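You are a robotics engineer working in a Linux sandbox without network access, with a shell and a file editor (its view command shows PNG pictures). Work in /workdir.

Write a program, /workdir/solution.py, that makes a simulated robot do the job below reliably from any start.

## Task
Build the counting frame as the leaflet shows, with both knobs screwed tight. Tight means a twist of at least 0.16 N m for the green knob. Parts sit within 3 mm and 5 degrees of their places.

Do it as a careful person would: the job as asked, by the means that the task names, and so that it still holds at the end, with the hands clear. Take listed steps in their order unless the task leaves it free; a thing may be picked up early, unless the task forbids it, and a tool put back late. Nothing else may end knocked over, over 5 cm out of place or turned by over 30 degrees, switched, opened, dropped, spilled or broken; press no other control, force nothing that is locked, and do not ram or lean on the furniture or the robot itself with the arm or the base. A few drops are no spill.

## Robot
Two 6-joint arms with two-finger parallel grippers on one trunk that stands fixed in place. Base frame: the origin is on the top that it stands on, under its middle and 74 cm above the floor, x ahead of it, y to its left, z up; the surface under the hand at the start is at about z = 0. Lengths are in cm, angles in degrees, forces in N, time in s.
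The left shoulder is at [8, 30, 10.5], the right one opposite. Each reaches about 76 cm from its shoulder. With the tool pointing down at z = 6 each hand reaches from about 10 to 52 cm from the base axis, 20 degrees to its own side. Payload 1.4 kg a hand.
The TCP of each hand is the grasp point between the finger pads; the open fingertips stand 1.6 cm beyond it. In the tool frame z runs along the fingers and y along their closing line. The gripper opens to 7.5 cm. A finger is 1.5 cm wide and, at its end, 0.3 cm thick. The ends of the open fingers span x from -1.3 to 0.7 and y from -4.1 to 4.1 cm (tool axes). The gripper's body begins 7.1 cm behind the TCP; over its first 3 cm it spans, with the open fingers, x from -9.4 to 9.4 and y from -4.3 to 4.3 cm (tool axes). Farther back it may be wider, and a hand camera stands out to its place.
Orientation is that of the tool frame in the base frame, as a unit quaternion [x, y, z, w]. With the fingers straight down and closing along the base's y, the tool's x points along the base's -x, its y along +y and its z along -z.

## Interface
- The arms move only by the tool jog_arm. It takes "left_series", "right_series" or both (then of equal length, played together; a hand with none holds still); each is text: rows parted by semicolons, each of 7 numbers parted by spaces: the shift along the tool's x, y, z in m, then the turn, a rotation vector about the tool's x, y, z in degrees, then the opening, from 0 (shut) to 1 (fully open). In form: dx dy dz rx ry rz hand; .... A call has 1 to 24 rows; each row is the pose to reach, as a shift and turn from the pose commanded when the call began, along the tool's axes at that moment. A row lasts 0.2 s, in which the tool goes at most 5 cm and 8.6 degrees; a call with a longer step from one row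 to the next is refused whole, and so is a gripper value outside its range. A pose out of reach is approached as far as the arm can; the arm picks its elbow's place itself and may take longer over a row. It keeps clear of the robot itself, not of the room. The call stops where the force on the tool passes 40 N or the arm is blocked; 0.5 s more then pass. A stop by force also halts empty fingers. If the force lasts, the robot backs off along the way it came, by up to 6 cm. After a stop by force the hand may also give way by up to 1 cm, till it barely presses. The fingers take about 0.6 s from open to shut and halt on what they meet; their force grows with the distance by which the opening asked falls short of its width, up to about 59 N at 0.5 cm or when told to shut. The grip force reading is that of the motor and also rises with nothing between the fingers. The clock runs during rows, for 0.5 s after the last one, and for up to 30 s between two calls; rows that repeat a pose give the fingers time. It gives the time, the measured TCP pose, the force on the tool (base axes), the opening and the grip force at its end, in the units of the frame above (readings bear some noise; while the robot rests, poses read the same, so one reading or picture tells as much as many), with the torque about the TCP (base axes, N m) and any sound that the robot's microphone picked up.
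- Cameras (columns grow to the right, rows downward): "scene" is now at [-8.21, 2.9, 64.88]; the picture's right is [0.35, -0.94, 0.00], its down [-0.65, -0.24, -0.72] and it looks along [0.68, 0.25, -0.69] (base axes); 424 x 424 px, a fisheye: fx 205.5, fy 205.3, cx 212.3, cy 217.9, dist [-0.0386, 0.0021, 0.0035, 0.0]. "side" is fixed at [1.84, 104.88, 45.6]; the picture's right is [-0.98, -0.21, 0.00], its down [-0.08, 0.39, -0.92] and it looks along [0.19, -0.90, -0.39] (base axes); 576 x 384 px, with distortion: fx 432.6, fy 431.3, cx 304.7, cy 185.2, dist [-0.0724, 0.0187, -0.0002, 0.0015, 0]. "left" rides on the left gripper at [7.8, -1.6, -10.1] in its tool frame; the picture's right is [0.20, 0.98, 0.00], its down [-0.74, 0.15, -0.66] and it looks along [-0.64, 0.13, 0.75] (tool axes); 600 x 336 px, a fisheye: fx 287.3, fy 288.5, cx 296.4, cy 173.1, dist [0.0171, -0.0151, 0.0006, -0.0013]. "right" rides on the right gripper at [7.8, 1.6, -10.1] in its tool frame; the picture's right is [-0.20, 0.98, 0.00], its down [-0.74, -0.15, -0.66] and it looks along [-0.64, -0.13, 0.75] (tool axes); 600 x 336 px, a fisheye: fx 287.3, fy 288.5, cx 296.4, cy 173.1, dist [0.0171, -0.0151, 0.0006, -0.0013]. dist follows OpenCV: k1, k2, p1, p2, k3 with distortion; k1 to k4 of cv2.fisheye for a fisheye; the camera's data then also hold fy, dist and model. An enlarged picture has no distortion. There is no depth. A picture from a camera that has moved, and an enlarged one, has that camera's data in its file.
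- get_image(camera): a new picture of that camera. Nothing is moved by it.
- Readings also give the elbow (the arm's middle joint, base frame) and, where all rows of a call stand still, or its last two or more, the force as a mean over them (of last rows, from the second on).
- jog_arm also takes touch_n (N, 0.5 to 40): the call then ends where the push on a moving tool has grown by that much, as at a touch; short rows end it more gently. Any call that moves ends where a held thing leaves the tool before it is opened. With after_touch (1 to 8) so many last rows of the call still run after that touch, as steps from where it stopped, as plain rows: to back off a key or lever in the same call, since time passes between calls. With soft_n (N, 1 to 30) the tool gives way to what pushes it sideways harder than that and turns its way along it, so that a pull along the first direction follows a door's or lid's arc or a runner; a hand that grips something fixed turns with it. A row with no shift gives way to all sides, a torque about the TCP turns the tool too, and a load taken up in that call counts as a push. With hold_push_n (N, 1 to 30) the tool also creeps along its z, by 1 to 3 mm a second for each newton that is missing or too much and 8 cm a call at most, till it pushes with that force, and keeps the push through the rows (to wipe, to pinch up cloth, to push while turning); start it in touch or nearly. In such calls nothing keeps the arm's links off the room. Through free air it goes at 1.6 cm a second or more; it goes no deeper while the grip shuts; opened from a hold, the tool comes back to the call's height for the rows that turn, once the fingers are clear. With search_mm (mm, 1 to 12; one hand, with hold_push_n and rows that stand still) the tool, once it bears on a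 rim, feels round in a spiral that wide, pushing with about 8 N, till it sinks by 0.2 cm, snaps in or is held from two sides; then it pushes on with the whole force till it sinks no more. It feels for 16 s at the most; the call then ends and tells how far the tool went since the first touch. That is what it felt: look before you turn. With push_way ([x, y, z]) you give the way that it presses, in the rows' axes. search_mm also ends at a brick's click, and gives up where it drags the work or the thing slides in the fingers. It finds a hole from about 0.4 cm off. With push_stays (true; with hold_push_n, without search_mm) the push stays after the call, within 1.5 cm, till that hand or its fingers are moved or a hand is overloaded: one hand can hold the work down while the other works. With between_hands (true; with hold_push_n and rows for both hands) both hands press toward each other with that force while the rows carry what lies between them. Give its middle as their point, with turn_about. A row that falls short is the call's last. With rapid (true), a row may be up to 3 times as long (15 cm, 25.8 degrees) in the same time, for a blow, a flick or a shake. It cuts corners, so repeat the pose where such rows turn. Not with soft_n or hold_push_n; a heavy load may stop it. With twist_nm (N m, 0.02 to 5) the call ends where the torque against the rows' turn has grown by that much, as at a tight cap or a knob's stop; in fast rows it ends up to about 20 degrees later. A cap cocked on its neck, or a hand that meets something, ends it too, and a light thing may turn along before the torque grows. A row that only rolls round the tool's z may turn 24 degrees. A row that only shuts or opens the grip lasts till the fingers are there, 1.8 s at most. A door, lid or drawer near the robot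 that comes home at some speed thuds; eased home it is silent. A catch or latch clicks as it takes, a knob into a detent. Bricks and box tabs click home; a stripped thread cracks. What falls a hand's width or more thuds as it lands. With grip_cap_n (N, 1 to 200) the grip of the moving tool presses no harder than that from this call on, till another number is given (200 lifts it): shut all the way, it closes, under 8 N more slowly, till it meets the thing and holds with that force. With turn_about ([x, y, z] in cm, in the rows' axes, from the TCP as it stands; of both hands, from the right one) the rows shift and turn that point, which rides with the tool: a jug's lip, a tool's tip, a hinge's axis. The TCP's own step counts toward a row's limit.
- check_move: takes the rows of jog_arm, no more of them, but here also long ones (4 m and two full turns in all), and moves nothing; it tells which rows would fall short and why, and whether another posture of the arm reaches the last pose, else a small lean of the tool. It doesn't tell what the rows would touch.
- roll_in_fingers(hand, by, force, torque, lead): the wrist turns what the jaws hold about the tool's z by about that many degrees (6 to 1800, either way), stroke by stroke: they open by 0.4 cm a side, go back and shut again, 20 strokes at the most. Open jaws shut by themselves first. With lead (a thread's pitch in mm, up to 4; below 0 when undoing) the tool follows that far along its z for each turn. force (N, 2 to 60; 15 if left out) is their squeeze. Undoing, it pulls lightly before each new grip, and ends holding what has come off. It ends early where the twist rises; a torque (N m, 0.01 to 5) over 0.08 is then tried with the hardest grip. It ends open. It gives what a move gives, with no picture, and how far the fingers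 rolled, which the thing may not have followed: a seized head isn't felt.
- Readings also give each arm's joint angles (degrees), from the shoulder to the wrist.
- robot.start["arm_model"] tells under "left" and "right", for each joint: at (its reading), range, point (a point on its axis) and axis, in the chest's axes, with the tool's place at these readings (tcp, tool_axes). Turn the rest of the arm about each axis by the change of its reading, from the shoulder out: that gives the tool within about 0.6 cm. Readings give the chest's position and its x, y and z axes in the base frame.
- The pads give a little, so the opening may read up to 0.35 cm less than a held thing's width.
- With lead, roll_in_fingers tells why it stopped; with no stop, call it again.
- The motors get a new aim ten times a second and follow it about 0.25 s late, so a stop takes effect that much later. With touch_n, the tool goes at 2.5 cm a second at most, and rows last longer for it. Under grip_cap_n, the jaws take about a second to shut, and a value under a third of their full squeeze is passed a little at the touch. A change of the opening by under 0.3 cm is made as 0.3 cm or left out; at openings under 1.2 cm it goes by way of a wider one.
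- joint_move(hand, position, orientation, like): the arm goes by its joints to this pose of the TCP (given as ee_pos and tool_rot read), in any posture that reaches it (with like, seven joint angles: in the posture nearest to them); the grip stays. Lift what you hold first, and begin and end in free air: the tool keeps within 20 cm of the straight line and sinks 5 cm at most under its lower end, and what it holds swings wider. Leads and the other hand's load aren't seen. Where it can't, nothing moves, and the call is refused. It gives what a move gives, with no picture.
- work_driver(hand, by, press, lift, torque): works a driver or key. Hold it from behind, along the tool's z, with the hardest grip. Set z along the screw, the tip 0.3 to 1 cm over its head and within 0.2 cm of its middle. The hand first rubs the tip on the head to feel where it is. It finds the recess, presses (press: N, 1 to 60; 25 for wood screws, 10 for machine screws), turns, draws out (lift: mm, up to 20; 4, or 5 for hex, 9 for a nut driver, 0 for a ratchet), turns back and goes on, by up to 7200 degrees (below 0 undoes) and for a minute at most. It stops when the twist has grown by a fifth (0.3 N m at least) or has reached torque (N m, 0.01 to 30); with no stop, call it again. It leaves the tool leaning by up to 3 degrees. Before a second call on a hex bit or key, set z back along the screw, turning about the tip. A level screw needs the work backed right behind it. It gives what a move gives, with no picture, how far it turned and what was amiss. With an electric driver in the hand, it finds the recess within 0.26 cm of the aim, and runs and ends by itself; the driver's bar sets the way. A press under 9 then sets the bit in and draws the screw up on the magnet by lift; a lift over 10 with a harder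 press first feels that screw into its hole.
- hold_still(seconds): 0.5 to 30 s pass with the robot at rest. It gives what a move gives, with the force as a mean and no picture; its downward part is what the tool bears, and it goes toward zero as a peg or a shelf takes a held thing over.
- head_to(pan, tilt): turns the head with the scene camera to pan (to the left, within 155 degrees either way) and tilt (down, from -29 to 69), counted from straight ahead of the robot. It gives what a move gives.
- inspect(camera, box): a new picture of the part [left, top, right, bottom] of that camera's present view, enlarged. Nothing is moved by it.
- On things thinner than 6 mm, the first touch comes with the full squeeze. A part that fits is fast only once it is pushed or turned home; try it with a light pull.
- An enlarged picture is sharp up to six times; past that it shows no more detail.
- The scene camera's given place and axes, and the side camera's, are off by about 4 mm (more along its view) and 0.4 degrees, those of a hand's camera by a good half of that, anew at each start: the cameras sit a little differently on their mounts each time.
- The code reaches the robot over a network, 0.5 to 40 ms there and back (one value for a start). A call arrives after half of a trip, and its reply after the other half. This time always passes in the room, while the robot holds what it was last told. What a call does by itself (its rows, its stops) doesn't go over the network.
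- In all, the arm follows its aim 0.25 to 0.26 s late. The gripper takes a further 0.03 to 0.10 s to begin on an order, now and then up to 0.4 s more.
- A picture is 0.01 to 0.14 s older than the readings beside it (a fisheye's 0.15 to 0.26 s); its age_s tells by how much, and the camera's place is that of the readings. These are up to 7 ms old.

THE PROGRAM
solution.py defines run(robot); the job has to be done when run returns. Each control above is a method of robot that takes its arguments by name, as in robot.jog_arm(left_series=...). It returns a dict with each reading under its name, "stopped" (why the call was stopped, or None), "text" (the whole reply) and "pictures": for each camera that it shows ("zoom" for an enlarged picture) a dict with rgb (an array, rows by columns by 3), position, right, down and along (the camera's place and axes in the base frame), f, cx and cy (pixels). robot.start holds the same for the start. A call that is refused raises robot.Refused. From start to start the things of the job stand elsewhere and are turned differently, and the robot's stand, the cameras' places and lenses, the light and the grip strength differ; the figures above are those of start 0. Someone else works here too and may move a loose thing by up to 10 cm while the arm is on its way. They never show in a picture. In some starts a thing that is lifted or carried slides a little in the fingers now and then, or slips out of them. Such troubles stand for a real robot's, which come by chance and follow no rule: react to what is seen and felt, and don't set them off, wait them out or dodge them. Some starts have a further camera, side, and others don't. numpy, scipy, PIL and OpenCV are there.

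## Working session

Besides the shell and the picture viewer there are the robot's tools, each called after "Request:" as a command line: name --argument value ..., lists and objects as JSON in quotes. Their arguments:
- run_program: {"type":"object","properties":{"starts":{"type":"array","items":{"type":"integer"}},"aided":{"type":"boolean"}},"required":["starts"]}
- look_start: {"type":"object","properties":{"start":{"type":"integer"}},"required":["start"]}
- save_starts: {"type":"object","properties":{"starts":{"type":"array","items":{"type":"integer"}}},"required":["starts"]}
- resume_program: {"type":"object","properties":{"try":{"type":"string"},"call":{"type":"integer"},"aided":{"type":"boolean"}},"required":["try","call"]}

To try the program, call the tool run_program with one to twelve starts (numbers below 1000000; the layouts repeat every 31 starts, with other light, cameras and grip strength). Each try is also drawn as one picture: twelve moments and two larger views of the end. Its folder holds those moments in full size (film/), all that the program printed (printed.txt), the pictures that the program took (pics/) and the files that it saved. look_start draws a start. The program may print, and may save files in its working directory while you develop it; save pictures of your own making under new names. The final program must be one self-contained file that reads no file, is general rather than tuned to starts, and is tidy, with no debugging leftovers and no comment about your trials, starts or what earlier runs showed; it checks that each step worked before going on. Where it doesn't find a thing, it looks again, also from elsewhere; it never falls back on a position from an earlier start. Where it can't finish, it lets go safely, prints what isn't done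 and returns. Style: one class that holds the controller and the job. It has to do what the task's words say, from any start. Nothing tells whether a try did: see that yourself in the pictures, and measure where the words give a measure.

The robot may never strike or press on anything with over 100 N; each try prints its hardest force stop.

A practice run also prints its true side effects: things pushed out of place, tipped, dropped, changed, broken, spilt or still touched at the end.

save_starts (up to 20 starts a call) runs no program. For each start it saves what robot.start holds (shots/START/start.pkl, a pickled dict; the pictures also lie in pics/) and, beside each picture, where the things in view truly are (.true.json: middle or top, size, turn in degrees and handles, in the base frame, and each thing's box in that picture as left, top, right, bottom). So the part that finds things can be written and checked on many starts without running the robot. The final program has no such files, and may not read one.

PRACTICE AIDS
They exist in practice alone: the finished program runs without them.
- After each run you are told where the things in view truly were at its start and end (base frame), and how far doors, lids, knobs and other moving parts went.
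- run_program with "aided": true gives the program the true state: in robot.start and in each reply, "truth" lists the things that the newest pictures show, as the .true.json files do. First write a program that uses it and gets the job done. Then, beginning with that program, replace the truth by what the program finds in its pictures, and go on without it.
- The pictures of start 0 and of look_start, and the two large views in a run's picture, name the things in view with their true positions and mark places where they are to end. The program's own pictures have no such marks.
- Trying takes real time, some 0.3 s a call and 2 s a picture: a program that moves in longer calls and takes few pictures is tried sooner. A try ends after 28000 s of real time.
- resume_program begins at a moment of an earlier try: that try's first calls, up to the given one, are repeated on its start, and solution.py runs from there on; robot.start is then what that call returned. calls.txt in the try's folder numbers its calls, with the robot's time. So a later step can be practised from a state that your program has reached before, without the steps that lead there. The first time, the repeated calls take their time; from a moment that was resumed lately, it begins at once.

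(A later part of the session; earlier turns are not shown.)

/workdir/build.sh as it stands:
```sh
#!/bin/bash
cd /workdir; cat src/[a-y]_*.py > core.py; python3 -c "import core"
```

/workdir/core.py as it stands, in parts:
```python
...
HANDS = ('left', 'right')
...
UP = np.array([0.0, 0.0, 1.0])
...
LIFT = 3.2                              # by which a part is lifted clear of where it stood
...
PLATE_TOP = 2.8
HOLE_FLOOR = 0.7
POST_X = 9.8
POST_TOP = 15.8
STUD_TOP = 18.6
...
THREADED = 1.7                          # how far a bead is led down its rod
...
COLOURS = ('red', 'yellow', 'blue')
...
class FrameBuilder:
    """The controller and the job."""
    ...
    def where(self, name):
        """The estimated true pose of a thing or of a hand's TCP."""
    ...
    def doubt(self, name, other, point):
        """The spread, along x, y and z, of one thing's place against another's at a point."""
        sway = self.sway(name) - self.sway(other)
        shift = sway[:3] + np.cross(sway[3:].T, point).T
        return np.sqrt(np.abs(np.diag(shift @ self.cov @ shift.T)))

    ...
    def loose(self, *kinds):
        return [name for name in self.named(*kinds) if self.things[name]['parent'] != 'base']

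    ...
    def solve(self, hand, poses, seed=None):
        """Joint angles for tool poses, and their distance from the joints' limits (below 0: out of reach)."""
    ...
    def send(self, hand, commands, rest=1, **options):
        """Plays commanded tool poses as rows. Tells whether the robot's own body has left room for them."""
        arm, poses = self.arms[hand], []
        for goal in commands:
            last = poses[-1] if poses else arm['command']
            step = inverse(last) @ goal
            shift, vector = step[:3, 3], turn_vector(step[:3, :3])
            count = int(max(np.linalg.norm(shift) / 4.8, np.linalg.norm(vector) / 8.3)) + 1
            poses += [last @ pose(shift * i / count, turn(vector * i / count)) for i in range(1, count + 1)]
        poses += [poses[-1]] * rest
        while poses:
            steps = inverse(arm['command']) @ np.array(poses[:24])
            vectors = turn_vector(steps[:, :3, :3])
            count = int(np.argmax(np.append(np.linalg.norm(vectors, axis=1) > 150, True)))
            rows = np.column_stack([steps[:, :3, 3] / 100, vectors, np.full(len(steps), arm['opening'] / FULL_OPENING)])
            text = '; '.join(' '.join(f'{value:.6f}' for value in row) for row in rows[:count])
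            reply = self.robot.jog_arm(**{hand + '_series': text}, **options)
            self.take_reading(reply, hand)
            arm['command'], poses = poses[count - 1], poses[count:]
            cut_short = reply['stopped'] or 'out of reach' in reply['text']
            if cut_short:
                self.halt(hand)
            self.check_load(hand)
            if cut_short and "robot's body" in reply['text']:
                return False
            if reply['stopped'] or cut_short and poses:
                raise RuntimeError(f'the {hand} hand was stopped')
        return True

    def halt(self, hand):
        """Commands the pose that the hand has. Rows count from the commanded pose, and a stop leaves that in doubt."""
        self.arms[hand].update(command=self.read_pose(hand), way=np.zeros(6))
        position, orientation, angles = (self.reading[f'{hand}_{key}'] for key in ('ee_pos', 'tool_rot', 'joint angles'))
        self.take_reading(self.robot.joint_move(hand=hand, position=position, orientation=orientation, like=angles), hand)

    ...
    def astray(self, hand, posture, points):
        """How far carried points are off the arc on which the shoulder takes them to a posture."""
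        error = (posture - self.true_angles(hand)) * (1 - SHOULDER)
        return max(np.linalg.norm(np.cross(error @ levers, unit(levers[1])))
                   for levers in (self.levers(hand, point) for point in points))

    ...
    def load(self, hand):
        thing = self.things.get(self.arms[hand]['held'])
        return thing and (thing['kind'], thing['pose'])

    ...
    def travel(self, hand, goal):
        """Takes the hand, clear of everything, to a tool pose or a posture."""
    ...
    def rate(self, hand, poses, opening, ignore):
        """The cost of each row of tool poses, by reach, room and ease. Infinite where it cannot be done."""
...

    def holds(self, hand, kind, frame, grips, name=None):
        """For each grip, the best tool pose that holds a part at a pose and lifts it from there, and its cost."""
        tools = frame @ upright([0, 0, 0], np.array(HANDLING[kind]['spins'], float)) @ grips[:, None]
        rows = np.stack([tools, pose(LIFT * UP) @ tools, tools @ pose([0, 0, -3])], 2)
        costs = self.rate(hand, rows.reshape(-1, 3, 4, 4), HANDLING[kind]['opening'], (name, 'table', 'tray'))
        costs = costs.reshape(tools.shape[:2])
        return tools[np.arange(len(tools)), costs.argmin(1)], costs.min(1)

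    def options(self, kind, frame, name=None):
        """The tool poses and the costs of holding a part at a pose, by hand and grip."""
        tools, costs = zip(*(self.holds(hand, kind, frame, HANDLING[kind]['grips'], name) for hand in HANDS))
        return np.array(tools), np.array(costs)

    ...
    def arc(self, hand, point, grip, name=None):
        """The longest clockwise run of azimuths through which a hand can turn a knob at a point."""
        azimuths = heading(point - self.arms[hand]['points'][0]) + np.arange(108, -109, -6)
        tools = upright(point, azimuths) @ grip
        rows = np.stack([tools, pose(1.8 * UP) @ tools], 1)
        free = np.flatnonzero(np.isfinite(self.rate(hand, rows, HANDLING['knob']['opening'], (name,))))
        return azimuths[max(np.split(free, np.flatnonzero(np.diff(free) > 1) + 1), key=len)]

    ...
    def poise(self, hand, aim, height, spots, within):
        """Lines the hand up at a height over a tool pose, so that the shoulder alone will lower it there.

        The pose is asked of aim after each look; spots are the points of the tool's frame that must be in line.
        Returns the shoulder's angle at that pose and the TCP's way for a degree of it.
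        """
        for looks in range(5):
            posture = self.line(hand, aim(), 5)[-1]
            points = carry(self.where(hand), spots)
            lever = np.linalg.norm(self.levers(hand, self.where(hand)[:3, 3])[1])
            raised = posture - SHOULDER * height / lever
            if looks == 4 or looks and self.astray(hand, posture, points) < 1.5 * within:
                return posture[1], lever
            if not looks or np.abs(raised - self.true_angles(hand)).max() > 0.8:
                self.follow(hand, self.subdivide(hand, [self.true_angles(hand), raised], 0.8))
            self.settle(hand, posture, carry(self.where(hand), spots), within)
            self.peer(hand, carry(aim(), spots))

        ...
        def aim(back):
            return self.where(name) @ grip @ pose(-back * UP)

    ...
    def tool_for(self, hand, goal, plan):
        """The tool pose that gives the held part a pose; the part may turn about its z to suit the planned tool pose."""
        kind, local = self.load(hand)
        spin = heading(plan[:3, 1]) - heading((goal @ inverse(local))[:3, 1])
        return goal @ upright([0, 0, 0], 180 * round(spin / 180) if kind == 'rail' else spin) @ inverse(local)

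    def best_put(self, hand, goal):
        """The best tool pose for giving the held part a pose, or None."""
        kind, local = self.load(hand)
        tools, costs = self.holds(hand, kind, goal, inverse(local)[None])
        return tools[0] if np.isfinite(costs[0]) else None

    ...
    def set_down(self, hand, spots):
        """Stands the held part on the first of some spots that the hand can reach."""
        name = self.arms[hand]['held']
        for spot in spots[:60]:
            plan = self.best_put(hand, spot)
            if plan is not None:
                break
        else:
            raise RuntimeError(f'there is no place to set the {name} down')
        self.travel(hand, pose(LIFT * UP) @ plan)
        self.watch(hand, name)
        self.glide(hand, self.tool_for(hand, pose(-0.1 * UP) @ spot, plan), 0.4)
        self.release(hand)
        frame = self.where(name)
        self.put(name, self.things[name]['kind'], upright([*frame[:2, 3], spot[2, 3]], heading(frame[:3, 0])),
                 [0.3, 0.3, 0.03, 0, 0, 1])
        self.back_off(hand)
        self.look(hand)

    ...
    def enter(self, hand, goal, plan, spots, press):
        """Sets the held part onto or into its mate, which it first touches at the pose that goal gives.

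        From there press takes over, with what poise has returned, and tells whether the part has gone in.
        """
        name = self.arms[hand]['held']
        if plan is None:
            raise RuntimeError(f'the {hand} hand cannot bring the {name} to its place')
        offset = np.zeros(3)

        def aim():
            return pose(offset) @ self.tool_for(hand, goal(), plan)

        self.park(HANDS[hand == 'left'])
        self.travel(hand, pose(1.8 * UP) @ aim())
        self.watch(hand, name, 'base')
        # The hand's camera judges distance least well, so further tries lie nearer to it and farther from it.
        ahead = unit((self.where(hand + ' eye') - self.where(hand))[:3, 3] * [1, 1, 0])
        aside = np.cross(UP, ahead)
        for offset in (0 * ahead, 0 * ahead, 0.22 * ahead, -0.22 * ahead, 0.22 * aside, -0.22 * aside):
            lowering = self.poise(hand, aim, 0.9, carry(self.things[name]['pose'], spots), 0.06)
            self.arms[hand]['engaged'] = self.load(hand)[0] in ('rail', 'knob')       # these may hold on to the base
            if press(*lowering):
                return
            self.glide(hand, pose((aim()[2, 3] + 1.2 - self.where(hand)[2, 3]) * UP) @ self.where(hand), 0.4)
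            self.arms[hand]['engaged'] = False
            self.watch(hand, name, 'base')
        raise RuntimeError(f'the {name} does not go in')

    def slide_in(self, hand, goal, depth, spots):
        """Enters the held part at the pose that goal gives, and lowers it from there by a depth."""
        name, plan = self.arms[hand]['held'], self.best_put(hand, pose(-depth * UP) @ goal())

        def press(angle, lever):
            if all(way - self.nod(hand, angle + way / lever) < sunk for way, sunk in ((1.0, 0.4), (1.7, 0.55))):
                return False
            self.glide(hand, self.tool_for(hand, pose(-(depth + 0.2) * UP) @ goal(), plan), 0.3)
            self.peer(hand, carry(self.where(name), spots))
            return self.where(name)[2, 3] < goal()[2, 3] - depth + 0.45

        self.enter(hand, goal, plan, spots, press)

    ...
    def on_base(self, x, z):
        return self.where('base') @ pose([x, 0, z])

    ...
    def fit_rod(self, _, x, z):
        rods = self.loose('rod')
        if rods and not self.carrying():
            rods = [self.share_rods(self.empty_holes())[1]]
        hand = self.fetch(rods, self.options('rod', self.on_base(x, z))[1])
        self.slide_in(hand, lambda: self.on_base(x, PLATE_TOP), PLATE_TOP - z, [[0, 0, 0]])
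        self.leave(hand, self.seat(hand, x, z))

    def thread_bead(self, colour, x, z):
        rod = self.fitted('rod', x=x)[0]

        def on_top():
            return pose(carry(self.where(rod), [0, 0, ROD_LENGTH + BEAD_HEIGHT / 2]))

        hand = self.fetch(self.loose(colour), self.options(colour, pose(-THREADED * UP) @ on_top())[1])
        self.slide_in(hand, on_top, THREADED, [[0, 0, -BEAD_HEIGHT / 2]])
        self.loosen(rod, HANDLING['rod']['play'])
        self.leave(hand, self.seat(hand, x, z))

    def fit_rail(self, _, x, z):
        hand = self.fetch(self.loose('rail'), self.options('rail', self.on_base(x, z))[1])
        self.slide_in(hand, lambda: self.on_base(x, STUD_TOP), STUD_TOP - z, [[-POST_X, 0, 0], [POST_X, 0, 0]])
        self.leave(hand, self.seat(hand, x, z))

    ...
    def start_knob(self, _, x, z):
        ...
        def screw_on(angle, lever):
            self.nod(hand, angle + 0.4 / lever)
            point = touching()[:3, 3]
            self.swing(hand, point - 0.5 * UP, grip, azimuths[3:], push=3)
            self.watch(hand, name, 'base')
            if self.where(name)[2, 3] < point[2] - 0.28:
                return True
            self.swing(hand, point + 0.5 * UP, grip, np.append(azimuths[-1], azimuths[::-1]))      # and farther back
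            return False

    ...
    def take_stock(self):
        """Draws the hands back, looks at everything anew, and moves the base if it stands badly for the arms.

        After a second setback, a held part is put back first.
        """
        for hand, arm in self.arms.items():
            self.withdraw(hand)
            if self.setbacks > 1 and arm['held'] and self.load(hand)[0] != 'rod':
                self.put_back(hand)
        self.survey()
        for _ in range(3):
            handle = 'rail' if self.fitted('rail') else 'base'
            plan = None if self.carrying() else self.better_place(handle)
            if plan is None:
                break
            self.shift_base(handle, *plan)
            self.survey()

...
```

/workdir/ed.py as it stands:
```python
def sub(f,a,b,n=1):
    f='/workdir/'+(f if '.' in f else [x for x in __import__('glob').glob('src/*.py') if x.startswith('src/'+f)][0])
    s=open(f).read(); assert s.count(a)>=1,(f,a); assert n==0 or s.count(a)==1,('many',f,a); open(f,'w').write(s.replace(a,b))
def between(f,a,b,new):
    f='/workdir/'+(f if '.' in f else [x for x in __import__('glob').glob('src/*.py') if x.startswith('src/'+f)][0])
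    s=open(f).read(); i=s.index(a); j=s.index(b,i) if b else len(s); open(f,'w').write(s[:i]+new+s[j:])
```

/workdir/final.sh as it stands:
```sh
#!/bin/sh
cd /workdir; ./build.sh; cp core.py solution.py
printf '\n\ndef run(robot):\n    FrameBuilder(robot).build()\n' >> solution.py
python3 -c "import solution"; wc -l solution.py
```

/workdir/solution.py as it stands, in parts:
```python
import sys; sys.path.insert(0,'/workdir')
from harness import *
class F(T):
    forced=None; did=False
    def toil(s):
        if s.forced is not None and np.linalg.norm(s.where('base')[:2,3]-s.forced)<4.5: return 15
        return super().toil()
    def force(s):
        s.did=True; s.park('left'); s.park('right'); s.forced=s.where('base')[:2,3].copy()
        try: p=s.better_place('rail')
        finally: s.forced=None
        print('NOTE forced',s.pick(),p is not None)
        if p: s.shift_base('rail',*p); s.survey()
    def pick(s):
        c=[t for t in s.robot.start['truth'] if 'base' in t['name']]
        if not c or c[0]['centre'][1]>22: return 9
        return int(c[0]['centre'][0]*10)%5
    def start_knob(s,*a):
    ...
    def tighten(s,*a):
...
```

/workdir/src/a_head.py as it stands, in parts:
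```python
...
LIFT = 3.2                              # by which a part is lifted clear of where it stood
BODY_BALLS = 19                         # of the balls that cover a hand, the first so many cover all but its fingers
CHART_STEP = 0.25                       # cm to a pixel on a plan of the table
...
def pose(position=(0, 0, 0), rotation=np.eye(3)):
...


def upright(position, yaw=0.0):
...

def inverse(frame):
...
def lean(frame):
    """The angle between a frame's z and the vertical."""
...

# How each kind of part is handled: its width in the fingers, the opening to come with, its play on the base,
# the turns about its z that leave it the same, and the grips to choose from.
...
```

```bash
cd /workdir && sed -n '/== fit_rod(.rod., 0.0/,$p' runs/043_start45/log.txt | cut -c1-260 | grep -v "^     " | head -70
```

```text
== fit_rod('rod', 0.0, 0.7) real 223: call 84 t=157.3
APPROACH right rod 2 [ 28.66 -22.31  12.21] tilt 23
  [86] travel left  [-140.   15.   62.   78.   88.   -1.] 4.1
  [88] travel right [0.01 0.23 0.17] rot [ 0.3 -0.4  0.3] [ 12. -17. 110.  71.  74. -47.] 3.2
  [89] confirm right ('rod 2',) 0.78/71 | 0.80/71 [ 0.06  0.17 -0.02] 
  [93] confirm scene ('rod 2',) 0.88/55 + 0.76/71 | 0.88/55 + 0.76/70 | 0.88/55 + 0.78/70 [ 0.04  0.07 -0.  ] 
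  [94] glide [ 0.08  0.08 -0.07] rot [-0.2  0.1 -0.2] F [1.2, -0.1, 3.1]
  [95] confirm right ('rod 2',) 0.63/87 | 0.63/87 [-0.05 -0.01  0.  ] 
  [96] confirm scene ('rod 2',) 0.80/36 + 0.62/87 | 0.82/36 + 0.63/87 | 0.82/36 + 0.63/87 [-0.06 -0.02  0.  ] 
  [97] glide [-0.01 -0.09 -0.04] rot [-0.2  0.2 -0.3] F [0.1, -1.9, 1.9]
  [97] at rod 2: true [29.0, -21.8, 8.5] yaw -100.0 tilt 3 | est-true [-0.03 -0.1  -0.02] lean 3.4
  [98] see right f287 base:0.44/170 [0.01 0.   0.  ] rod 2:0.56/98 [-0.02  0.   -0.  ]
  [100] glide [0.18 0.   0.01] rot [-0.1 -0.3  0.2] F [3.5, 1.4, 3.7]
  [101] glide [-0.18 -0.08 -0.1 ] rot [ 0.   0.5 -0.1] F [-5.1, 0.1, -4.1]
  [103] confirm right ('rod 2',) 0.73/48 | 0.75/48 [-0.03  0.14 -0.01] 
  [104] confirm scene ('rod 2',) 0.89/42 + 0.74/48 | 0.89/42 + 0.74/47 | 0.89/43 + 0.74/47 [-0.02  0.11  0.04] 
  [104] taken: width 0.86 grip [ 4.44  0.01 10.82] rod 2: true [28.9, -22.1, 11.6] yaw -103.0 tilt 1 | est-true [-0.16 -0.12  0.03] lean 1.2
Setback: the right hand cannot reach [21.5 18.  16.3].
  [105] glide [-0.06  0.07 -0.15] rot [ 0.   0.7 -0.4] F [-3.0, -0.1, -3.8]
  [107] travel right  [-65.  -0.  62.  85.  91.  -1.] 6.7
  [118] see scene f706 base:0.72/296 [-0.02  0.02  0.  ]
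  [118] see scene f206 base:0.34/122 [-0.01 -0.01  0.  ]
  [118] see scene f379 
  [118] see scene f448 base:0.78/205 [ 0.01 -0.   -0.  ]
  [118] see scene f412 base:0.75/112 [ 0. -0.  0.]
  [118] see scene f510 
  [118] see scene f597 base:0.75/256 [-0. -0.  0.]
  [118] see scene f524 base:0.79/213 [ 0.  0. -0.]
SURVEY wanting []
== fit_rod('rod', 0.0, 0.7) real 297: call 118 t=205.5
Setback: the right hand cannot reach [21.5 18.  16.3].
  [126] see scene f706 base:0.72/296 [-0.01 -0.02  0.  ]
  [126] see scene f206 base:0.34/122 [ 0.  0. -0.]
  [126] see scene f379 
  [126] see scene f448 base:0.78/205 [ 0.01  0.01 -0.  ]
  [126] see scene f412 base:0.75/112 [ 0.  0. -0.]
  [126] see scene f510 
  [126] see scene f597 base:0.75/257 [-0. -0.  0.]
  [126] see scene f524 base:0.79/212 [ 0.  0. -0.]
SURVEY wanting []
== fit_rod('rod', 0.0, 0.7) real 315: call 126 t=205.5
Setback: the right hand cannot reach [21.5 18.  16.3].
  [134] see scene f706 base:0.72/296 [-0.01 -0.02 -0.  ]
  [134] see scene f206 base:0.34/122 [0.   0.01 0.  ]
  [134] see scene f379 
  [134] see scene f448 base:0.78/205 [0.01 0.01 0.  ]
  [134] see scene f412 base:0.75/112 [0.01 0.   0.  ]
  [134] see scene f510 
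  [134] see scene f597 base:0.75/257 [-0.01  0.   -0.  ]
  [134] see scene f524 base:0.79/212 [0. 0. 0.]
SURVEY wanting []
== fit_rod('rod', 0.0, 0.7) real 333: call 134 t=205.5
Setback: the right hand cannot reach [21.5 18.  16.3].
  [142] see scene f706 base:0.72/297 [-0.01 -0.02  0.  ]
  [142] see scene f206 base:0.34/122 [ 0.    0.01 -0.  ]
  [142] see scene f379 
  [142] see scene f448 base:0.78/205 [ 0.01  0.01 -0.  ]
  [142] see scene f412 base:0.75/112 [ 0.01  0.   -0.  ]
  [142] see scene f510 
  [142] see scene f597 base:0.75/257 [-0.01  0.   -0.  ]
  [142] see scene f524 base:0.79/212 [ 0.  0. -0.]
SURVEY wanting []
== fit_rod('rod', 0.0, 0.7) real 347: call 142 t=205.5
Setback: the right hand cannot reach [21.5 17.9 16.3].
  [150] see scene f706 base:0.73/296 [-0.01 -0.02  0.  ]
  [150] see scene f206 base:0.34/122 [ 0.    0.01 -0.  ]
  [150] see scene f379 
  [150] see scene f448 base:0.77/205 [ 0.01  0.01 -0.  ]
  [150] see scene f412 base:0.75/112 [0. 0. 0.]
  [150] see scene f510 
```

```bash
cd /workdir && cat > t71.py <<'EOF'
from harness import *
dd=pickle.load(open('runs/043_start45/ck_118.pkl','rb')); b=FrameBuilder.__new__(FrameBuilder); b.__dict__.update(dd)
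a=b.arms['right']; print(a['low'],a['high'],a['bias'])
goal=b.on_base(0,HOLE_FLOOR); plan=b.best_put('right',goal); print(plan[:3,3],180-lean(plan))
for h in (0,1,2,3.2,3.9,4.5):
    t=b.tool_for('right',pose(h*UP)@goal,plan); print(h,t[:3,3],*b.solve('right',t))
kind,local=b.load('right'); g=inverse(local)
tools=goal@upright([0,0,0],np.arange(0,360,15.))@g
rows=np.stack([tools,pose(LIFT*UP)@tools,tools@pose([0,0,-3])],1)
print(b.rate('right',rows,3.0,(None,'table','tray')))
print(b.solve('right',pose(3.9*UP)@tools)[1])
dd=pickle.load(open('runs/043_start45/ck_84.pkl','rb')); b=FrameBuilder.__new__(FrameBuilder); b.__dict__.update(dd)
for x in (0,5): print(x,b.options('rod',b.on_base(x,HOLE_FLOOR))[1])
for r in b.loose('rod'): print(r,b.options('rod',b.where(r),r)[1])
EOF
python3 t71.py; sed -n '/== fit_rail/,$p' runs/043_start128/log.txt | cut -c1-220 | grep -v "^     " | grep -v " see scene" | head -60
```

```text
[-144.   -84.     6.   -84.5   10.  -114. ] [169.  114.  171.   84.5 170.  114. ] [ 0.06  0.17  0.41 -2.53 -0.95  1.52]
[21.53 17.96 12.37] 25.87473595226541
0 [21.53 17.96 12.37] [[70.52 43.83 46.43 64.48 86.58 -5.45]] [17.49]
1 [21.53 17.96 13.37] [[70.51 44.99 42.04 67.71 86.57 -5.46]] [14.26]
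2 [21.53 17.96 14.37] [[70.5  46.62 36.71 71.4  86.57 -5.48]] [10.57]
3.2 [21.53 17.96 15.57] [[70.48 49.95 27.59 77.2  86.56 -5.49]] [4.77]
3.9 [21.53 17.96 16.27] [[70.47 56.02 13.84 84.86 86.56 -5.5 ]] [-2.89]
4.5 [21.53 17.96 16.87] [[70.47 57.33  9.92 87.1  86.55 -5.49]] [-99.]
[ inf  inf  inf  inf  inf  inf  inf  inf 1.13 0.99  inf  inf  inf  inf  inf  inf  inf  inf  inf  inf  inf  inf  inf  inf]
[-99.   -99.   -99.   -99.   -99.   -99.   -99.   -99.   -99.    -2.89 -99.   -99.   -99.   -99.   -99.   -99.   -99.   -99.   -99.   -99.   -99.   -99.   -99.   -99.  ]
0 [[0.56 1.06 0.49 0.24 0.15 0.1  0.21]
 [ inf  inf  inf  inf 0.77  inf 0.09]]
5 [[1.57 1.52 1.02 1.13 1.87 1.05 1.86]
 [ inf  inf  inf  inf 1.34  inf 0.37]]
rod 2 [[ inf  inf  inf  inf  inf  inf  inf]
 [1.52 2.82 1.73 0.97 0.64 0.52 0.33]]
rod 3 [[ inf  inf  inf  inf  inf  inf  inf]
 [0.94 1.32 0.78 0.88 1.36 0.81 1.45]]
== fit_rail('rail', 0.0, 15.8) real 1018: call 454 t=735.2
APPROACH right rail [37.27 18.95  1.79] tilt 43
  [456] travel left  [-140.   15.   61.   78.   91.   -2.] 2.3
  [459] travel right [-0.25 -0.33 -0.64] rot [-0.8  0.8  0.1] [ 50.  44.  68.  35.  63. -32.] 4.2
  [460] confirm right ('rail',) 0.42/141 | 0.42/139 [-0.01  0.02 -0.  ] 
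  [461] glide [-0.13  0.01  0.17] rot [-0.1  0.  -0.3] F [-5.9, -7.7, 0.1]
  [462] confirm right ('rail',) 0.43/154 | 0.44/152 [ 0.  0. -0.] 
  [463] glide [-0.08 -0.18 -0.01] rot [-0.2  0.2 -0.2] F [-6.4, -9.0, -0.1]
  [464] settle x1 0.19 -> 0.05
  [465] nod short -0.18 F [-4.6, -5.4, 0.6] rail: true [37.2, 24.8, 0.9] yaw -89.0 tilt 0 | est-true [-0.07 -0.03 -0.05] lean 0.0
  [465] at rail: true [37.2, 24.8, 0.9] yaw -89.0 tilt 0 | est-true [-0.07 -0.03 -0.05] lean 0.0
  [466] see right f287 base:0.10/137 [ 0. -0.  0.] rail:0.36/146 [ 0. -0. -0.]
  [468] glide [-0.27 -0.34 -0.73] rot [-1.1  0.8  0.1] F [-0.9, -0.6, -4.4]
  [469] confirm right ('rail',) 0.42/133 | 0.42/133 [ 0.28 -0.01 -0.05] 
  [469] taken: width 3.16 grip [-3.09 -0.01  5.07] rail: true [36.7, 24.4, 3.0] yaw -90.0 tilt 2 | est-true [ 0.21 -0.02  0.1 ] lean 1.4
Setback: the right hand cannot reach [25.7 19.2 22. ].
  [470] glide [-0.19 -0.27 -0.32] rot [-0.6  0.5 -0.1] F [1.0, 1.4, -3.8]
  [473] travel right  [-65.  -1.  63.  85.  92.   1.] 8.7
SURVEY wanting []
== fit_rail('rail', 0.0, 15.8) real 1058: call 484 t=789.2
Setback: the right hand cannot reach [25.7 19.2 22. ].
  [487] travel right [-0.45 -0.16  2.11] rot [ 1.2 -1.2  0.5] [ 53.  48.  56.  39.  65. -30.] 11.1
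  [488] confirm right ('rail',) 0.41/133 | 0.41/133 [-0.01 -0.01 -0.18] 
  [489] glide [-0.17  0.05  0.09] rot [-0.2 -0.4  0.3] F [-2.1, -2.6, 1.4]
  [491] glide [-0.02  0.11  0.12] rot [ 0.2 -0.1  0.3] F [7.1, 9.7, -0.5]
  [492] see right f287 base:0.42/207 [-0.02  0.02  0.  ] rail:0.43/164 [ 0.35 -0.12  0.01]
  [495] travel right  [-139.   14.   63.   81.   92.    1.] 4.2
  [503] shows scene rail [  0.07 247.  ]
SURVEY wanting []
== fit_rail('rail', 0.0, 15.8) real 1102: call 503 t=829.9
APPROACH right rail [37.17 18.93  1.79] tilt 43
  [506] travel right [-0.03 -0.32 -0.61] rot [-0.5  0.4 -0.1] [ 50.  44.  69.  34.  64. -32.] 4.4
  [507] confirm right ('rail',) 0.44/145 | 0.45/143 [-0.01  0.   -0.  ] 
  [508] glide [-0.08 -0.07 -0.03] rot [-0.3  0.1 -0.2] F [-6.1, -7.4, -0.8]
  [509] confirm right ('rail',) 0.40/147 | 0.42/146 [-0.  0.  0.] 
  [510] glide [-0.01 -0.1   0.02] rot [ 0. -0. -0.] F [-5.8, -8.6, 0.2]
  [510] at rail: true [37.1, 24.7, 0.9] yaw -89.0 tilt 0 | est-true [-0.09  0.03 -0.05] lean 0.0
  [511] see right f287 base:0.12/143 [-0.  0.  0.] rail:0.38/139 [-0.  0.  0.]
  [513] glide [-0.08 -0.4  -0.53] rot [-1.2  0.4 -0.3] F [1.5, 0.9, -4.1]
  [514] confirm right ('rail',) 0.44/127 | 0.45/127 [ 0.17 -0.04 -0.27] 
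  [514] taken: width 3.16 grip [-3.16  0.02  5.41] rail: true [37.1, 24.3, 3.2] yaw -89.0 tilt 2 | est-true [ 0.11 -0.03 -0.15] lean 1.7
  [515] travel right [ 0.02 -0.12 -0.34] rot [-0.6 -0.4 -0.1] [ 63.  45.  25.  73.  68. -26.] 2.9
  [516] confirm right ('rail', 'base') 0.36/127 0.49/37 | 0.35/127 0.49/37 | 0.36/127 0.48/39 [-0.05  0.12  0.24] [-0.01 -0.07  0.  ] 
  [521] settle x4 0.70 -> 0.17
  [527] confirm right ['rail'] 0.29/127 + 0.37/314 + 0.70/280 [-0.06  0.01 -0.08] 
  [532] settle x4 0.26 -> 0.15
  [535] confirm right ['rail'] 0.33/129 + 0.38/305 + 0.68/274 [-0.09 -0.    0.03] 
  [539] settle x4 0.21 -> 0.11
  [542] confirm right ['rail'] 0.35/129 + 0.37/305 + 0.69/274 [-0.09 -0.   -0.02] 
  [547] settle x4 0.18 -> 0.06
  [550] confirm right ['rail'] 0.35/129 + 0.38/327 + 0.69/281 [-0.05 -0.    0.06] 
  [550] poised rail: true [24.7, 24.6, 21.3] yaw -82.0 tilt 2 | est-true [-0.09 -0.11 -0.04] lean 1.7 | base  est-true [-0.13 -0.06 -0.  ] lean 0.0
  [551] nod short -0.06 F [-0.8, -2.6, 0.4] rail: true [24.9, 24.9, 18.9] yaw -82.0 tilt 1 | est-true [-0.14 -0.04 -0.01] lean 0.8
  [552] glide [-0.04  0.1   0.33] rot [ 0.8 -0.3  0.1] F [5.6, 8.8, 5.4]
  [555] confirm right ['rail'] 0.34/122 + 0.37/277 + 0.65/264 [ 0.05 -0.05 -0.05] 
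  [557] glide [0.02 0.14 0.45] rot [ 1.  -0.3  0.4] F [0.0, 1.7, -1.9]
  [558] see right f287 base:0.22/41 [ 0.07  0.02 -0.  ] rail:0.25/154 [0.08 0.02 0.01]
  [558] shows right rail [  0.25 154.  ]
  [559] shows scene rail [  0.66 256.  ]
  done rail: true [24.9, 24.9, 16.7] yaw -82.0 tilt 0 | est-true [-0.12 -0.12 -0.03] lean 0.0
```

```bash
cd /workdir && sed -n '/== shift_base/,$p' runs/043_start105/log.txt | cut -c1-220 | grep -v "^     " | grep -v " see scene" | head -40; python3 - <<'EOF'
import pickle
L=pickle.load(open('/workdir/runs/043_start105/log.pkl','rb'))
for n,name,k,r in L:
    if 642<=n<=648: print(n,name,{a:(b if len(str(b))<60 else str(b)[:30]+'..'+str(len(str(b).split(';')))) for a,b in k.items()},r.get('left_ee_pos'),r.get('left_gripper_width'),r.get('right_ee_pos'),r.get('left_wrist_force'),[ (t['centre'],t['tilt']) for t in r.get('truth') or [] if 'base' in t['name']])
    if n==644: print(r['text'][:600])
EOF
```

```text
== shift_base: call 635 t=1043.5
APPROACH left rail [20.05 13.53 17.79] tilt 27
  [637] travel left [ 0.29 -0.05  0.2 ] rot [-0.2 -0.5  0.5] [ 48. -25. 103.  77.  93.   6.] 2.4
  [638] confirm left ('base',) 0.84/26 | 0.84/26 [-0.02 -0.08 -0.  ] 
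  [639] glide [-0.06 -0.11  0.03] rot [-0.4  0.  -0.2] F [-0.6, -0.3, 2.7]
  [640] confirm left ('base',) 0.83/33 | 0.83/33 [-0.04 -0.06 -0.  ] 
  [641] glide [-0.07 -0.19  0.13] rot [-0.3 -0.1 -0.6] F [0.2, -0.4, 2.5]
  [642] settle x1 0.23 -> 0.03
  [642] at rail: true [20.5, 13.0, 16.7] yaw -43.0 tilt 0 | est-true [-0.05 -0.04 -0.04] lean 0.0
  [644] !! stopped in row 8 (left hand): the held thing left the tool; the commanded pose is now the measured one ['stopped in row 8 (left hand): the held thing left the tool; the commanded pose is now the measured one']
Setback: the left hand was stopped.
  [647] glide [-0.09 -0.04  0.01] rot [-0.1  0.4 -0. ] F [0.9, 2.0, -3.6]
  [649] travel left  [-140.   15.   62.   82.   90.    1.] 2.8
SURVEY wanting []
== tighten(-9.8,) real 1219: call 657 t=1076.4
APPROACH right knob 2 [14.02 19.03 19.97] tilt 43
  [660] travel right [-0.04 -0.21 -0.46] rot [0.1 1.1 0.4] [80. 14. 71. 50. 87.  4.] 4.4
  [661] confirm right ('base',) 0.70/18 | 0.70/18 [-0.02  0.08 -0.  ] 
  [662] confirm scene ('base',) 0.62/228 + 0.68/18 | 0.62/228 + 0.69/18 | 0.62/228 + 0.69/18 [ 0.02  0.02 -0.  ] 
  [663] glide [ 0.42 -0.36  0.48] rot [ 1.2 -0.1 -0.5] F [0.1, -5.0, -2.0]
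  [664] confirm right ('base',) 0.77/16 | 0.78/16 [ 0.04  0.1  -0.  ] 
  [665] confirm scene ('base',) 0.61/247 + 0.74/15 | 0.61/247 + 0.74/15 | 0.61/247 + 0.74/15 [ 0.    0.02 -0.  ] 
  [666] glide [ 0.45 -0.32  0.62] rot [ 1.4 -0.2 -0.8] F [-0.2, -5.0, -1.8]
  [670] settle x4 0.53 -> 0.50
  [671] nod short 0.79 F [-0.5, -4.8, -3.3] knob 2: true [14.0, 19.8, 19.3] yaw 169.0 tilt 0 | est-true [ 0.16  0.05 -0.01] lean 0.0
  [675] settle x4 0.48 -> 0.50
  [676] nod short 1.08 F [0.2, 0.7, 1.3] knob 2: true [14.0, 19.8, 19.3] yaw 169.0 tilt 0 | est-true [ 0.16  0.05 -0.01] lean 0.0
  [680] settle x4 0.43 -> 0.47
  [681] nod short 1.49 F [-0.4, -0.8, 1.1] knob 2: true [14.0, 19.8, 19.3] yaw 169.0 tilt 0 | est-true [ 0.16  0.05 -0.01] lean 0.0
Setback: the right hand does not get to [14.2 19.8 19.5].
  [682] glide [-0.11 -0.46  0.23] rot [ 0.6 -0.  -0. ] F [-0.1, 0.3, -1.8]
  [685] travel right  [-139.   16.   59.   80.   91.    4.] 3.7
SURVEY wanting []
== tighten(-9.8,) real 1262: call 694 t=1162.0
APPROACH right knob 2 [14.02 19.06 19.97] tilt 43
  [697] travel right [-0.4  -0.62  0.34] rot [0.6 0.7 0.5] [81. 13. 71. 51. 88.  4.] 4.0
  [698] confirm right ('base',) 0.74/17 | 0.74/17 [-0.03  0.06 -0.  ] 
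  [699] confirm scene ('base',) 0.62/222 + 0.72/17 | 0.62/222 + 0.72/17 | 0.62/222 + 0.72/17 [ 0.  0. -0.] 
  [700] glide [ 0.06 -0.42  0.38] rot [ 0.7 -0.4 -0.1] F [-0.2, -5.7, -3.4]
  [701] confirm right ('base',) 0.74/17 | 0.73/17 [ 0.04  0.08 -0.  ] 
642 jog_arm {'left_series': '0.000939 0.004061 0.007393 -2...13'} [20.49, 13.96, 17.61] 5.17 [-21.81, -53.99, 24.02] [-0.6, -1.2, -0.5] [([20.5, 13.1, 9.3], 0)]
643 jog_arm {'left_series': '-0.000000 0.000000 -0.000000 -..1'} [20.6, 14.03, 17.6] 3.15 [-21.81, -53.98, 24.02] [-0.3, 0.9, 0.0] [([20.5, 13.1, 9.3], 0)]
644 jog_arm {'left_series': '-0.013772 0.000950 -0.014374 -..11'} [24.1, 10.49, 20.2] 0.0 [-21.8, -54.0, 24.02] [-0.5, 0.4, -0.2] [([21.2, 13.0, 9.3], 0)]
t: 1064.0
left_ee_pos: [24.1, 10.49, 20.2]
left_tool_rot: [0.349, 0.904, -0.094, 0.23]
left_wrist_force: [-0.5, 0.4, -0.2]
left_torque: [0.05, -0.01, 0.0]
left_gripper_width: 0.0
left_grip_force: 40.9
left_joint angles: [47.7, -15.8, 0.0, 102.3, 64.8, 92.2, 4.9]
left_elbow: [2.51, 33.8, 35.9]
right_ee_pos: [-21.8, -54.0, 24.02]
right_tool_rot: [0.926, 0.313, -0.193, 0.082]
right_wrist_force: [-0.3, -0.3, 0.4]
right_torque: [0.04, -0.03, 0.0]
right_gripper_width: 4.62
right_grip_force: 0.1
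right_joint angles: [-139.8, 14.2, 0.0, 62.0, 79.5, 89.3, 3.0]
right_elbow: [-0.51, -35.49, 36.08]
left jo
645 joint_move {'hand': 'left', 'position': [24.1, 10.49, 20.2], 'orientation': [0.349, 0.904, -0.094, 0.23], 'like': [47.7, -15.8, 0.0, 102.3, 64.8, 92.2, 4.9]} [24.09, 10.49, 20.2] 0.0 [-21.8, -54.0, 24.01] [-0.2, 0.2, 0.0] [([21.2, 13.0, 9.3], 0)]
646 jog_arm {'left_series': '0.000000 0.000000 -0.000000 -0..1'} [24.08, 10.48, 20.2] 2.01 [-21.8, -54.0, 24.01] [0.2, -0.3, -0.1] [([21.2, 13.0, 9.3], 0)]
647 jog_arm {'left_series': '0.000888 0.000176 -0.015853 -0..5'} [22.9, 11.52, 22.79] 2.01 [-21.8, -54.0, 24.01] [0.9, 2.0, -3.6] [([21.2, 13.0, 9.3], 0)]
648 jog_arm {'left_series': '-0.003579 0.025224 0.005647 -2..24'} [13.02, 61.36, 24.19] 2.01 [-21.8, -54.0, 24.01] [0.5, -4.9, -5.1] [([21.2, 13.0, 9.3], 0)]
```

```bash
cd /workdir && cat > /tmp/e.py <<'EOF'
from ed import *
sub('c','''            if cut_short:
                self.halt(hand)
''','''            for each in HANDS if reply['stopped'] else [hand] * cut_short:
                self.halt(each)
''')
sub('c','''Rows count from the commanded pose, and a stop leaves that in doubt."""''','''Rows count from that pose, and a stop leaves it in doubt for both."""''')
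sub('f','''            if looks == 4 or looks and self.astray(hand, posture, points) < 1.5 * within:
                return posture[1], lever
''','''            if looks and self.astray(hand, posture, points) < (1.5 * within if looks < 4 else 0.5):
                return posture[1], lever
            if looks == 4:
                raise RuntimeError(f'the {hand} hand does not line up')
''')
sub('h','''            if self.where(name)[2, 3] < point[2] - 0.28:
''','''            offset = self.where(name)[:3, 3] - point
            if offset[2] < -0.28 and np.hypot(*offset[:2]) < 0.6:
''')
sub('f','''    def holds(self, hand, kind, frame, grips, name=None):''','''    def holds(self, hand, kind, frame, grips, lift, name=None):''')
sub('f','''pose(LIFT * UP) @ tools, tools @''','''pose(lift * UP) @ tools, tools @''')
sub('f','''        """The tool poses and the costs of holding a part at a pose, by hand and grip."""
        tools, costs = zip(*(self.holds(hand, kind, frame, HANDLING[kind]['grips'], name) for hand in HANDS))
''','''        """The tool poses and the costs, by hand and grip, of taking a named part from a pose, or of fitting any part there."""
        lift = LIFT if name else HANDLING[kind]['depth'] + HOVER + 0.6
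        tools, costs = zip(*(self.holds(hand, kind, frame, HANDLING[kind]['grips'], lift, name) for hand in HANDS))
''')
sub('f','''    def best_put(self, hand, goal):
        """The best tool pose for giving the held part a pose, or None."""''','''    def best_put(self, hand, goal, height):
        """The best tool pose for lowering the held part to a pose from a height, or None."""''')
sub('f','''inverse(local)[None])''','''inverse(local)[None], height)''')
sub('f','''self.best_put(hand, spot)''','''self.best_put(hand, spot, LIFT)''')
sub('f','''self.travel(hand, pose(1.8 * UP) @ aim())''','''self.travel(hand, pose(HOVER * UP) @ aim())''')
sub('f','''rows = np.stack([tools, pose(1.8 * UP) @ tools], 1)''','''rows = np.stack([tools, pose(HOVER * UP) @ tools], 1)''')
sub('f','''    def slide_in(self, hand, goal, depth, spots):
        """Enters the held part at the pose that goal gives, and lowers it from there by a depth."""
        name, plan = self.arms[hand]['held'], self.best_put(hand, pose(-depth * UP) @ goal())
''','''    def slide_in(self, hand, goal, spots):
        """Enters the held part at the pose that goal gives, and lowers it from there by its depth."""
        name, depth = self.arms[hand]['held'], HANDLING[self.load(hand)[0]]['depth']
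        plan = self.best_put(hand, pose(-depth * UP) @ goal(), depth + HOVER)
''')
sub('h','''PLATE_TOP), PLATE_TOP - z, [[0''','''PLATE_TOP), [[0''')
sub('h','''on_top, THREADED, [[''','''on_top, [[''')
sub('h','''STUD_TOP), STUD_TOP - z, [[''','''STUD_TOP), [[''')
sub('a','''BODY_BALLS = 19''','''HOVER = 1.8                             # the height over its mate to which a part is brought
BODY_BALLS = 19''')
between('a','# How each kind of part is handled','','''# How each kind of part is handled: its width in the fingers, the opening to come with, the depth to which it is led in,
# its play on the base, the turns about its z that leave it the same, and the grips to choose from.
BALL_TILTS = (-35, -27, -15, 0, 8, 14, 20, 27, 35, 43)
HANDLING = {
    'base': dict(width=1.7, opening=4.0, spins=[0], grips=np.vstack([
        upright([x, 0, 0], azimuth) @ grips((0, 12.5, 14), (0, 12.5, 26))
        for x in (-POST_X, POST_X) for azimuth in range(0, 360, 20)])),
    'rod': dict(width=0.9, opening=3.0, depth=PLATE_TOP - HOLE_FLOOR, play=[0.03, 0.03, 0.03, 0.7, 0.7, 0],
                spins=range(0, 360, 15),
                grips=grips((0, 14, 14), (0, 12.5, 8), (0, 12.5, 14), (0, 12.5, 20), (0, 11, 26), (0, 14, 26), (0, 12.5, 35))),
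    'rail': dict(width=3.1, opening=5.2, depth=STUD_TOP - POST_TOP, play=[0.03, 0.03, 0.05, 0, 0, 0.2], spins=[0, 180],
                 grips=grips(*[(x, 1.3, tilt) for x in (0, -5, 5) for tilt in (14, 20, 27, 35, 43)])),
    'knob': dict(width=2.65, opening=4.6, depth=0.8, play=[0.02, 0.02, 0.1, 0, 0, 0], spins=range(0, 360, 6),
                 grips=grips(*[(0, 0.2, tilt) for tilt in BALL_TILTS])),
    **{colour: dict(width=3.05, opening=4.8, depth=THREADED, play=[0.1, 0.1, 0.05, 0, 0, 0], spins=range(0, 360, 15),
                    grips=grips(*[(0, 0, tilt) for tilt in BALL_TILTS])) for colour in COLOURS},
}


''')
sub('h','''            if self.setbacks > 1 and arm['held'] and self.load(hand)[0] != 'rod':''','''            if arm['held'] and self.setbacks > (2 if self.load(hand)[0] == 'rod' else 1):''')
sub('h','After a second setback, a held part is put back first.','After repeated setbacks, a held part is put back first.')
EOF
PYTHONPATH=. python3 /tmp/e.py && ./build.sh && grep -n "options(" src/*.py && python3 t70.py
```

```text
src/f_handle.py:30:    def options(self, kind, frame, name=None):
src/f_handle.py:249:        takes = [self.options(kind, self.where(name), name) for name in names]
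src/f_handle.py:259:                between = self.options(kind, spot, names[i])[1]
src/h_job.py:22:        takes = {rod: self.options('rod', self.where(rod), rod)[1] for rod in self.loose('rod')}
src/h_job.py:23:        puts = [self.options('rod', self.on_base(x, HOLE_FLOOR))[1] for x in holes]
src/h_job.py:34:        hand = self.fetch(rods, self.options('rod', self.on_base(x, z))[1])
src/h_job.py:44:        hand = self.fetch(self.loose(colour), self.options(colour, pose(-THREADED * UP) @ on_top())[1])
src/h_job.py:50:        hand = self.fetch(self.loose('rail'), self.options('rail', self.on_base(x, z))[1])
src/h_job.py:164:                yield self.cheapest('rail', self.options('rail', self.on_base(0, POST_TOP))[1])[1]
src/h_job.py:167:                    yield self.cheapest(colour, self.options(colour, self.on_base(x, HOLE_FLOOR + ROD_LENGTH - 0.4))[1])[1]
1 043_start63 [17.7 23.8] -86 toil inf [[11.6, 64.6], [20.2, 45.8]] ('right', array([  0., -12.]), 0) 36.0
2 040_start2 [28.9  1.6] -72 toil 1.8 [[27.5, 45.5], [45.7, 34.2]] None 4.8
3 042_start34 [28.9 -2.6] -96 toil 1.1 [[33.1, 44.2], [47.7, 28.1]] None 4.9
4 043_start97 [22.3 23.5] -68 toil inf [[12.9, 63.9], [25.3, 48.7]] ('left', array([ 4., -2.]), -15) 35.2
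5 043_start36 [15.  -9.7] -68 toil 2.2 [[31.0, 29.9], [50.4, 17.0]] None 3.8
6 043_start68 [22.1 17.2] 16 toil 3.0 [[16.8, 45.0], [27.5, 56.0]] None 4.9
7 036_start7 [27.5 -3.4] -90 toil 1.0 [[31.9, 42.2], [48.3, 27.3]] None 3.9
8 041_start39 [22.3 -0.8] 77 toil 0.9 [[42.7, 24.2], [28.1, 42.9]] None 3.9
9 041_start40 [21.3 -2.7] 138 toil 1.0 [[45.3, 30.6], [27.3, 34.9]] None 4.4
10 043_start41 [20.1 -5.8] 62 toil 1.6 [[45.5, 18.2], [32.9, 37.8]] None 3.4
11 036_start11 [26.2  4.5] -100 toil 0.9 [[27.1, 49.3], [39.7, 30.9]] None 4.4
12 043_start105 [20.1 13.3] -43 toil 2.2 [[12.2, 50.5], [31.6, 42.3]] None 5.1
13 043_start75 [15.5 -8.2] -146 toil 3.5 [[37.2, 32.4], [43.7, 16.3]] None 4.3
14 043_start45 [21.7 18.7] -178 toil 2.9 [[27.7, 55.3], [13.0, 48.7]] None 3.1
15 035_start15 [20.8 -6. ] 179 toil 3.0 [[43.7, 34.3], [36.3, 24.6]] None 3.3
16 042_start78 [ 28.  -16.9] -3 toil 2.0 [[48.0, 18.3], [57.0, 34.2]] None 2.7
17 043_start79 [ 10.2 -13.6] -180 toil inf [[45.7, 21.6], [44.0, 17.3]] ('right', array([6., 0.]), 315) 10.7
18 041_start18 [23.3  3.2] 11 toil 1.8 [[29.7, 32.2], [36.6, 44.3]] None 3.6
19 039_start19 [28.3 -4. ] -79 toil 1.0 [[31.8, 41.0], [49.9, 29.2]] None 3.9
20 040_start20 [24.1 -9.1] -92 toil 1.3 [[34.6, 35.8], [52.0, 20.9]] None 2.9
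21 042_start83 [24.5  8.8] 153 toil 1.2 [[37.4, 43.8], [19.4, 44.3]] None 3.4
22 042_start84 [30.4 13.5] 175 toil 2.5 [[38.3, 54.7], [21.4, 46.8]] None 3.1
23 040_start23 [20.5  8.2] 168 toil 1.4 [[33.9, 43.5], [20.4, 40.5]] None 3.3
25 040_start25 [23.8 -2.4] 106 toil 0.9 [[46.6, 27.4], [27.5, 39.9]] None 3.4
26 043_start88 [23.5 11. ] 133 toil 2.2 [[35.6, 41.6], [16.0, 49.4]] None 3.7
27 041_start27 [17.5 -9.6] 9 toil 2.2 [[41.2, 18.9], [43.5, 30.5]] None 3.1
28 043_start90 [14.  13.9] 6 toil inf [[17.2, 42.9], [23.3, 48.3]] ('right', array([ 4., -2.]), 15) 14.9
29 041_start29 [19.5  8.6] -112 toil 1.1 [[21.1, 50.7], [32.0, 31.1]] None 3.3
30 041_start30 [29.2 -2.6] 81 toil 1.5 [[47.6, 28.0], [33.7, 44.5]] None 3.5
```

```bash
cd /workdir && cp solution.py stub_force.py && PYTHONPATH=. python3 -c "
from ed import *
sub('a','opening=4.6, depth=0.8, ','opening=4.6, ')
" && ./final.sh && (python3 -m pyflakes solution.py 2>&1 | head; awk 'length>130' solution.py | wc -l)
```

```text
1985 solution.py
python3.13: No module named pyflakes
4
```

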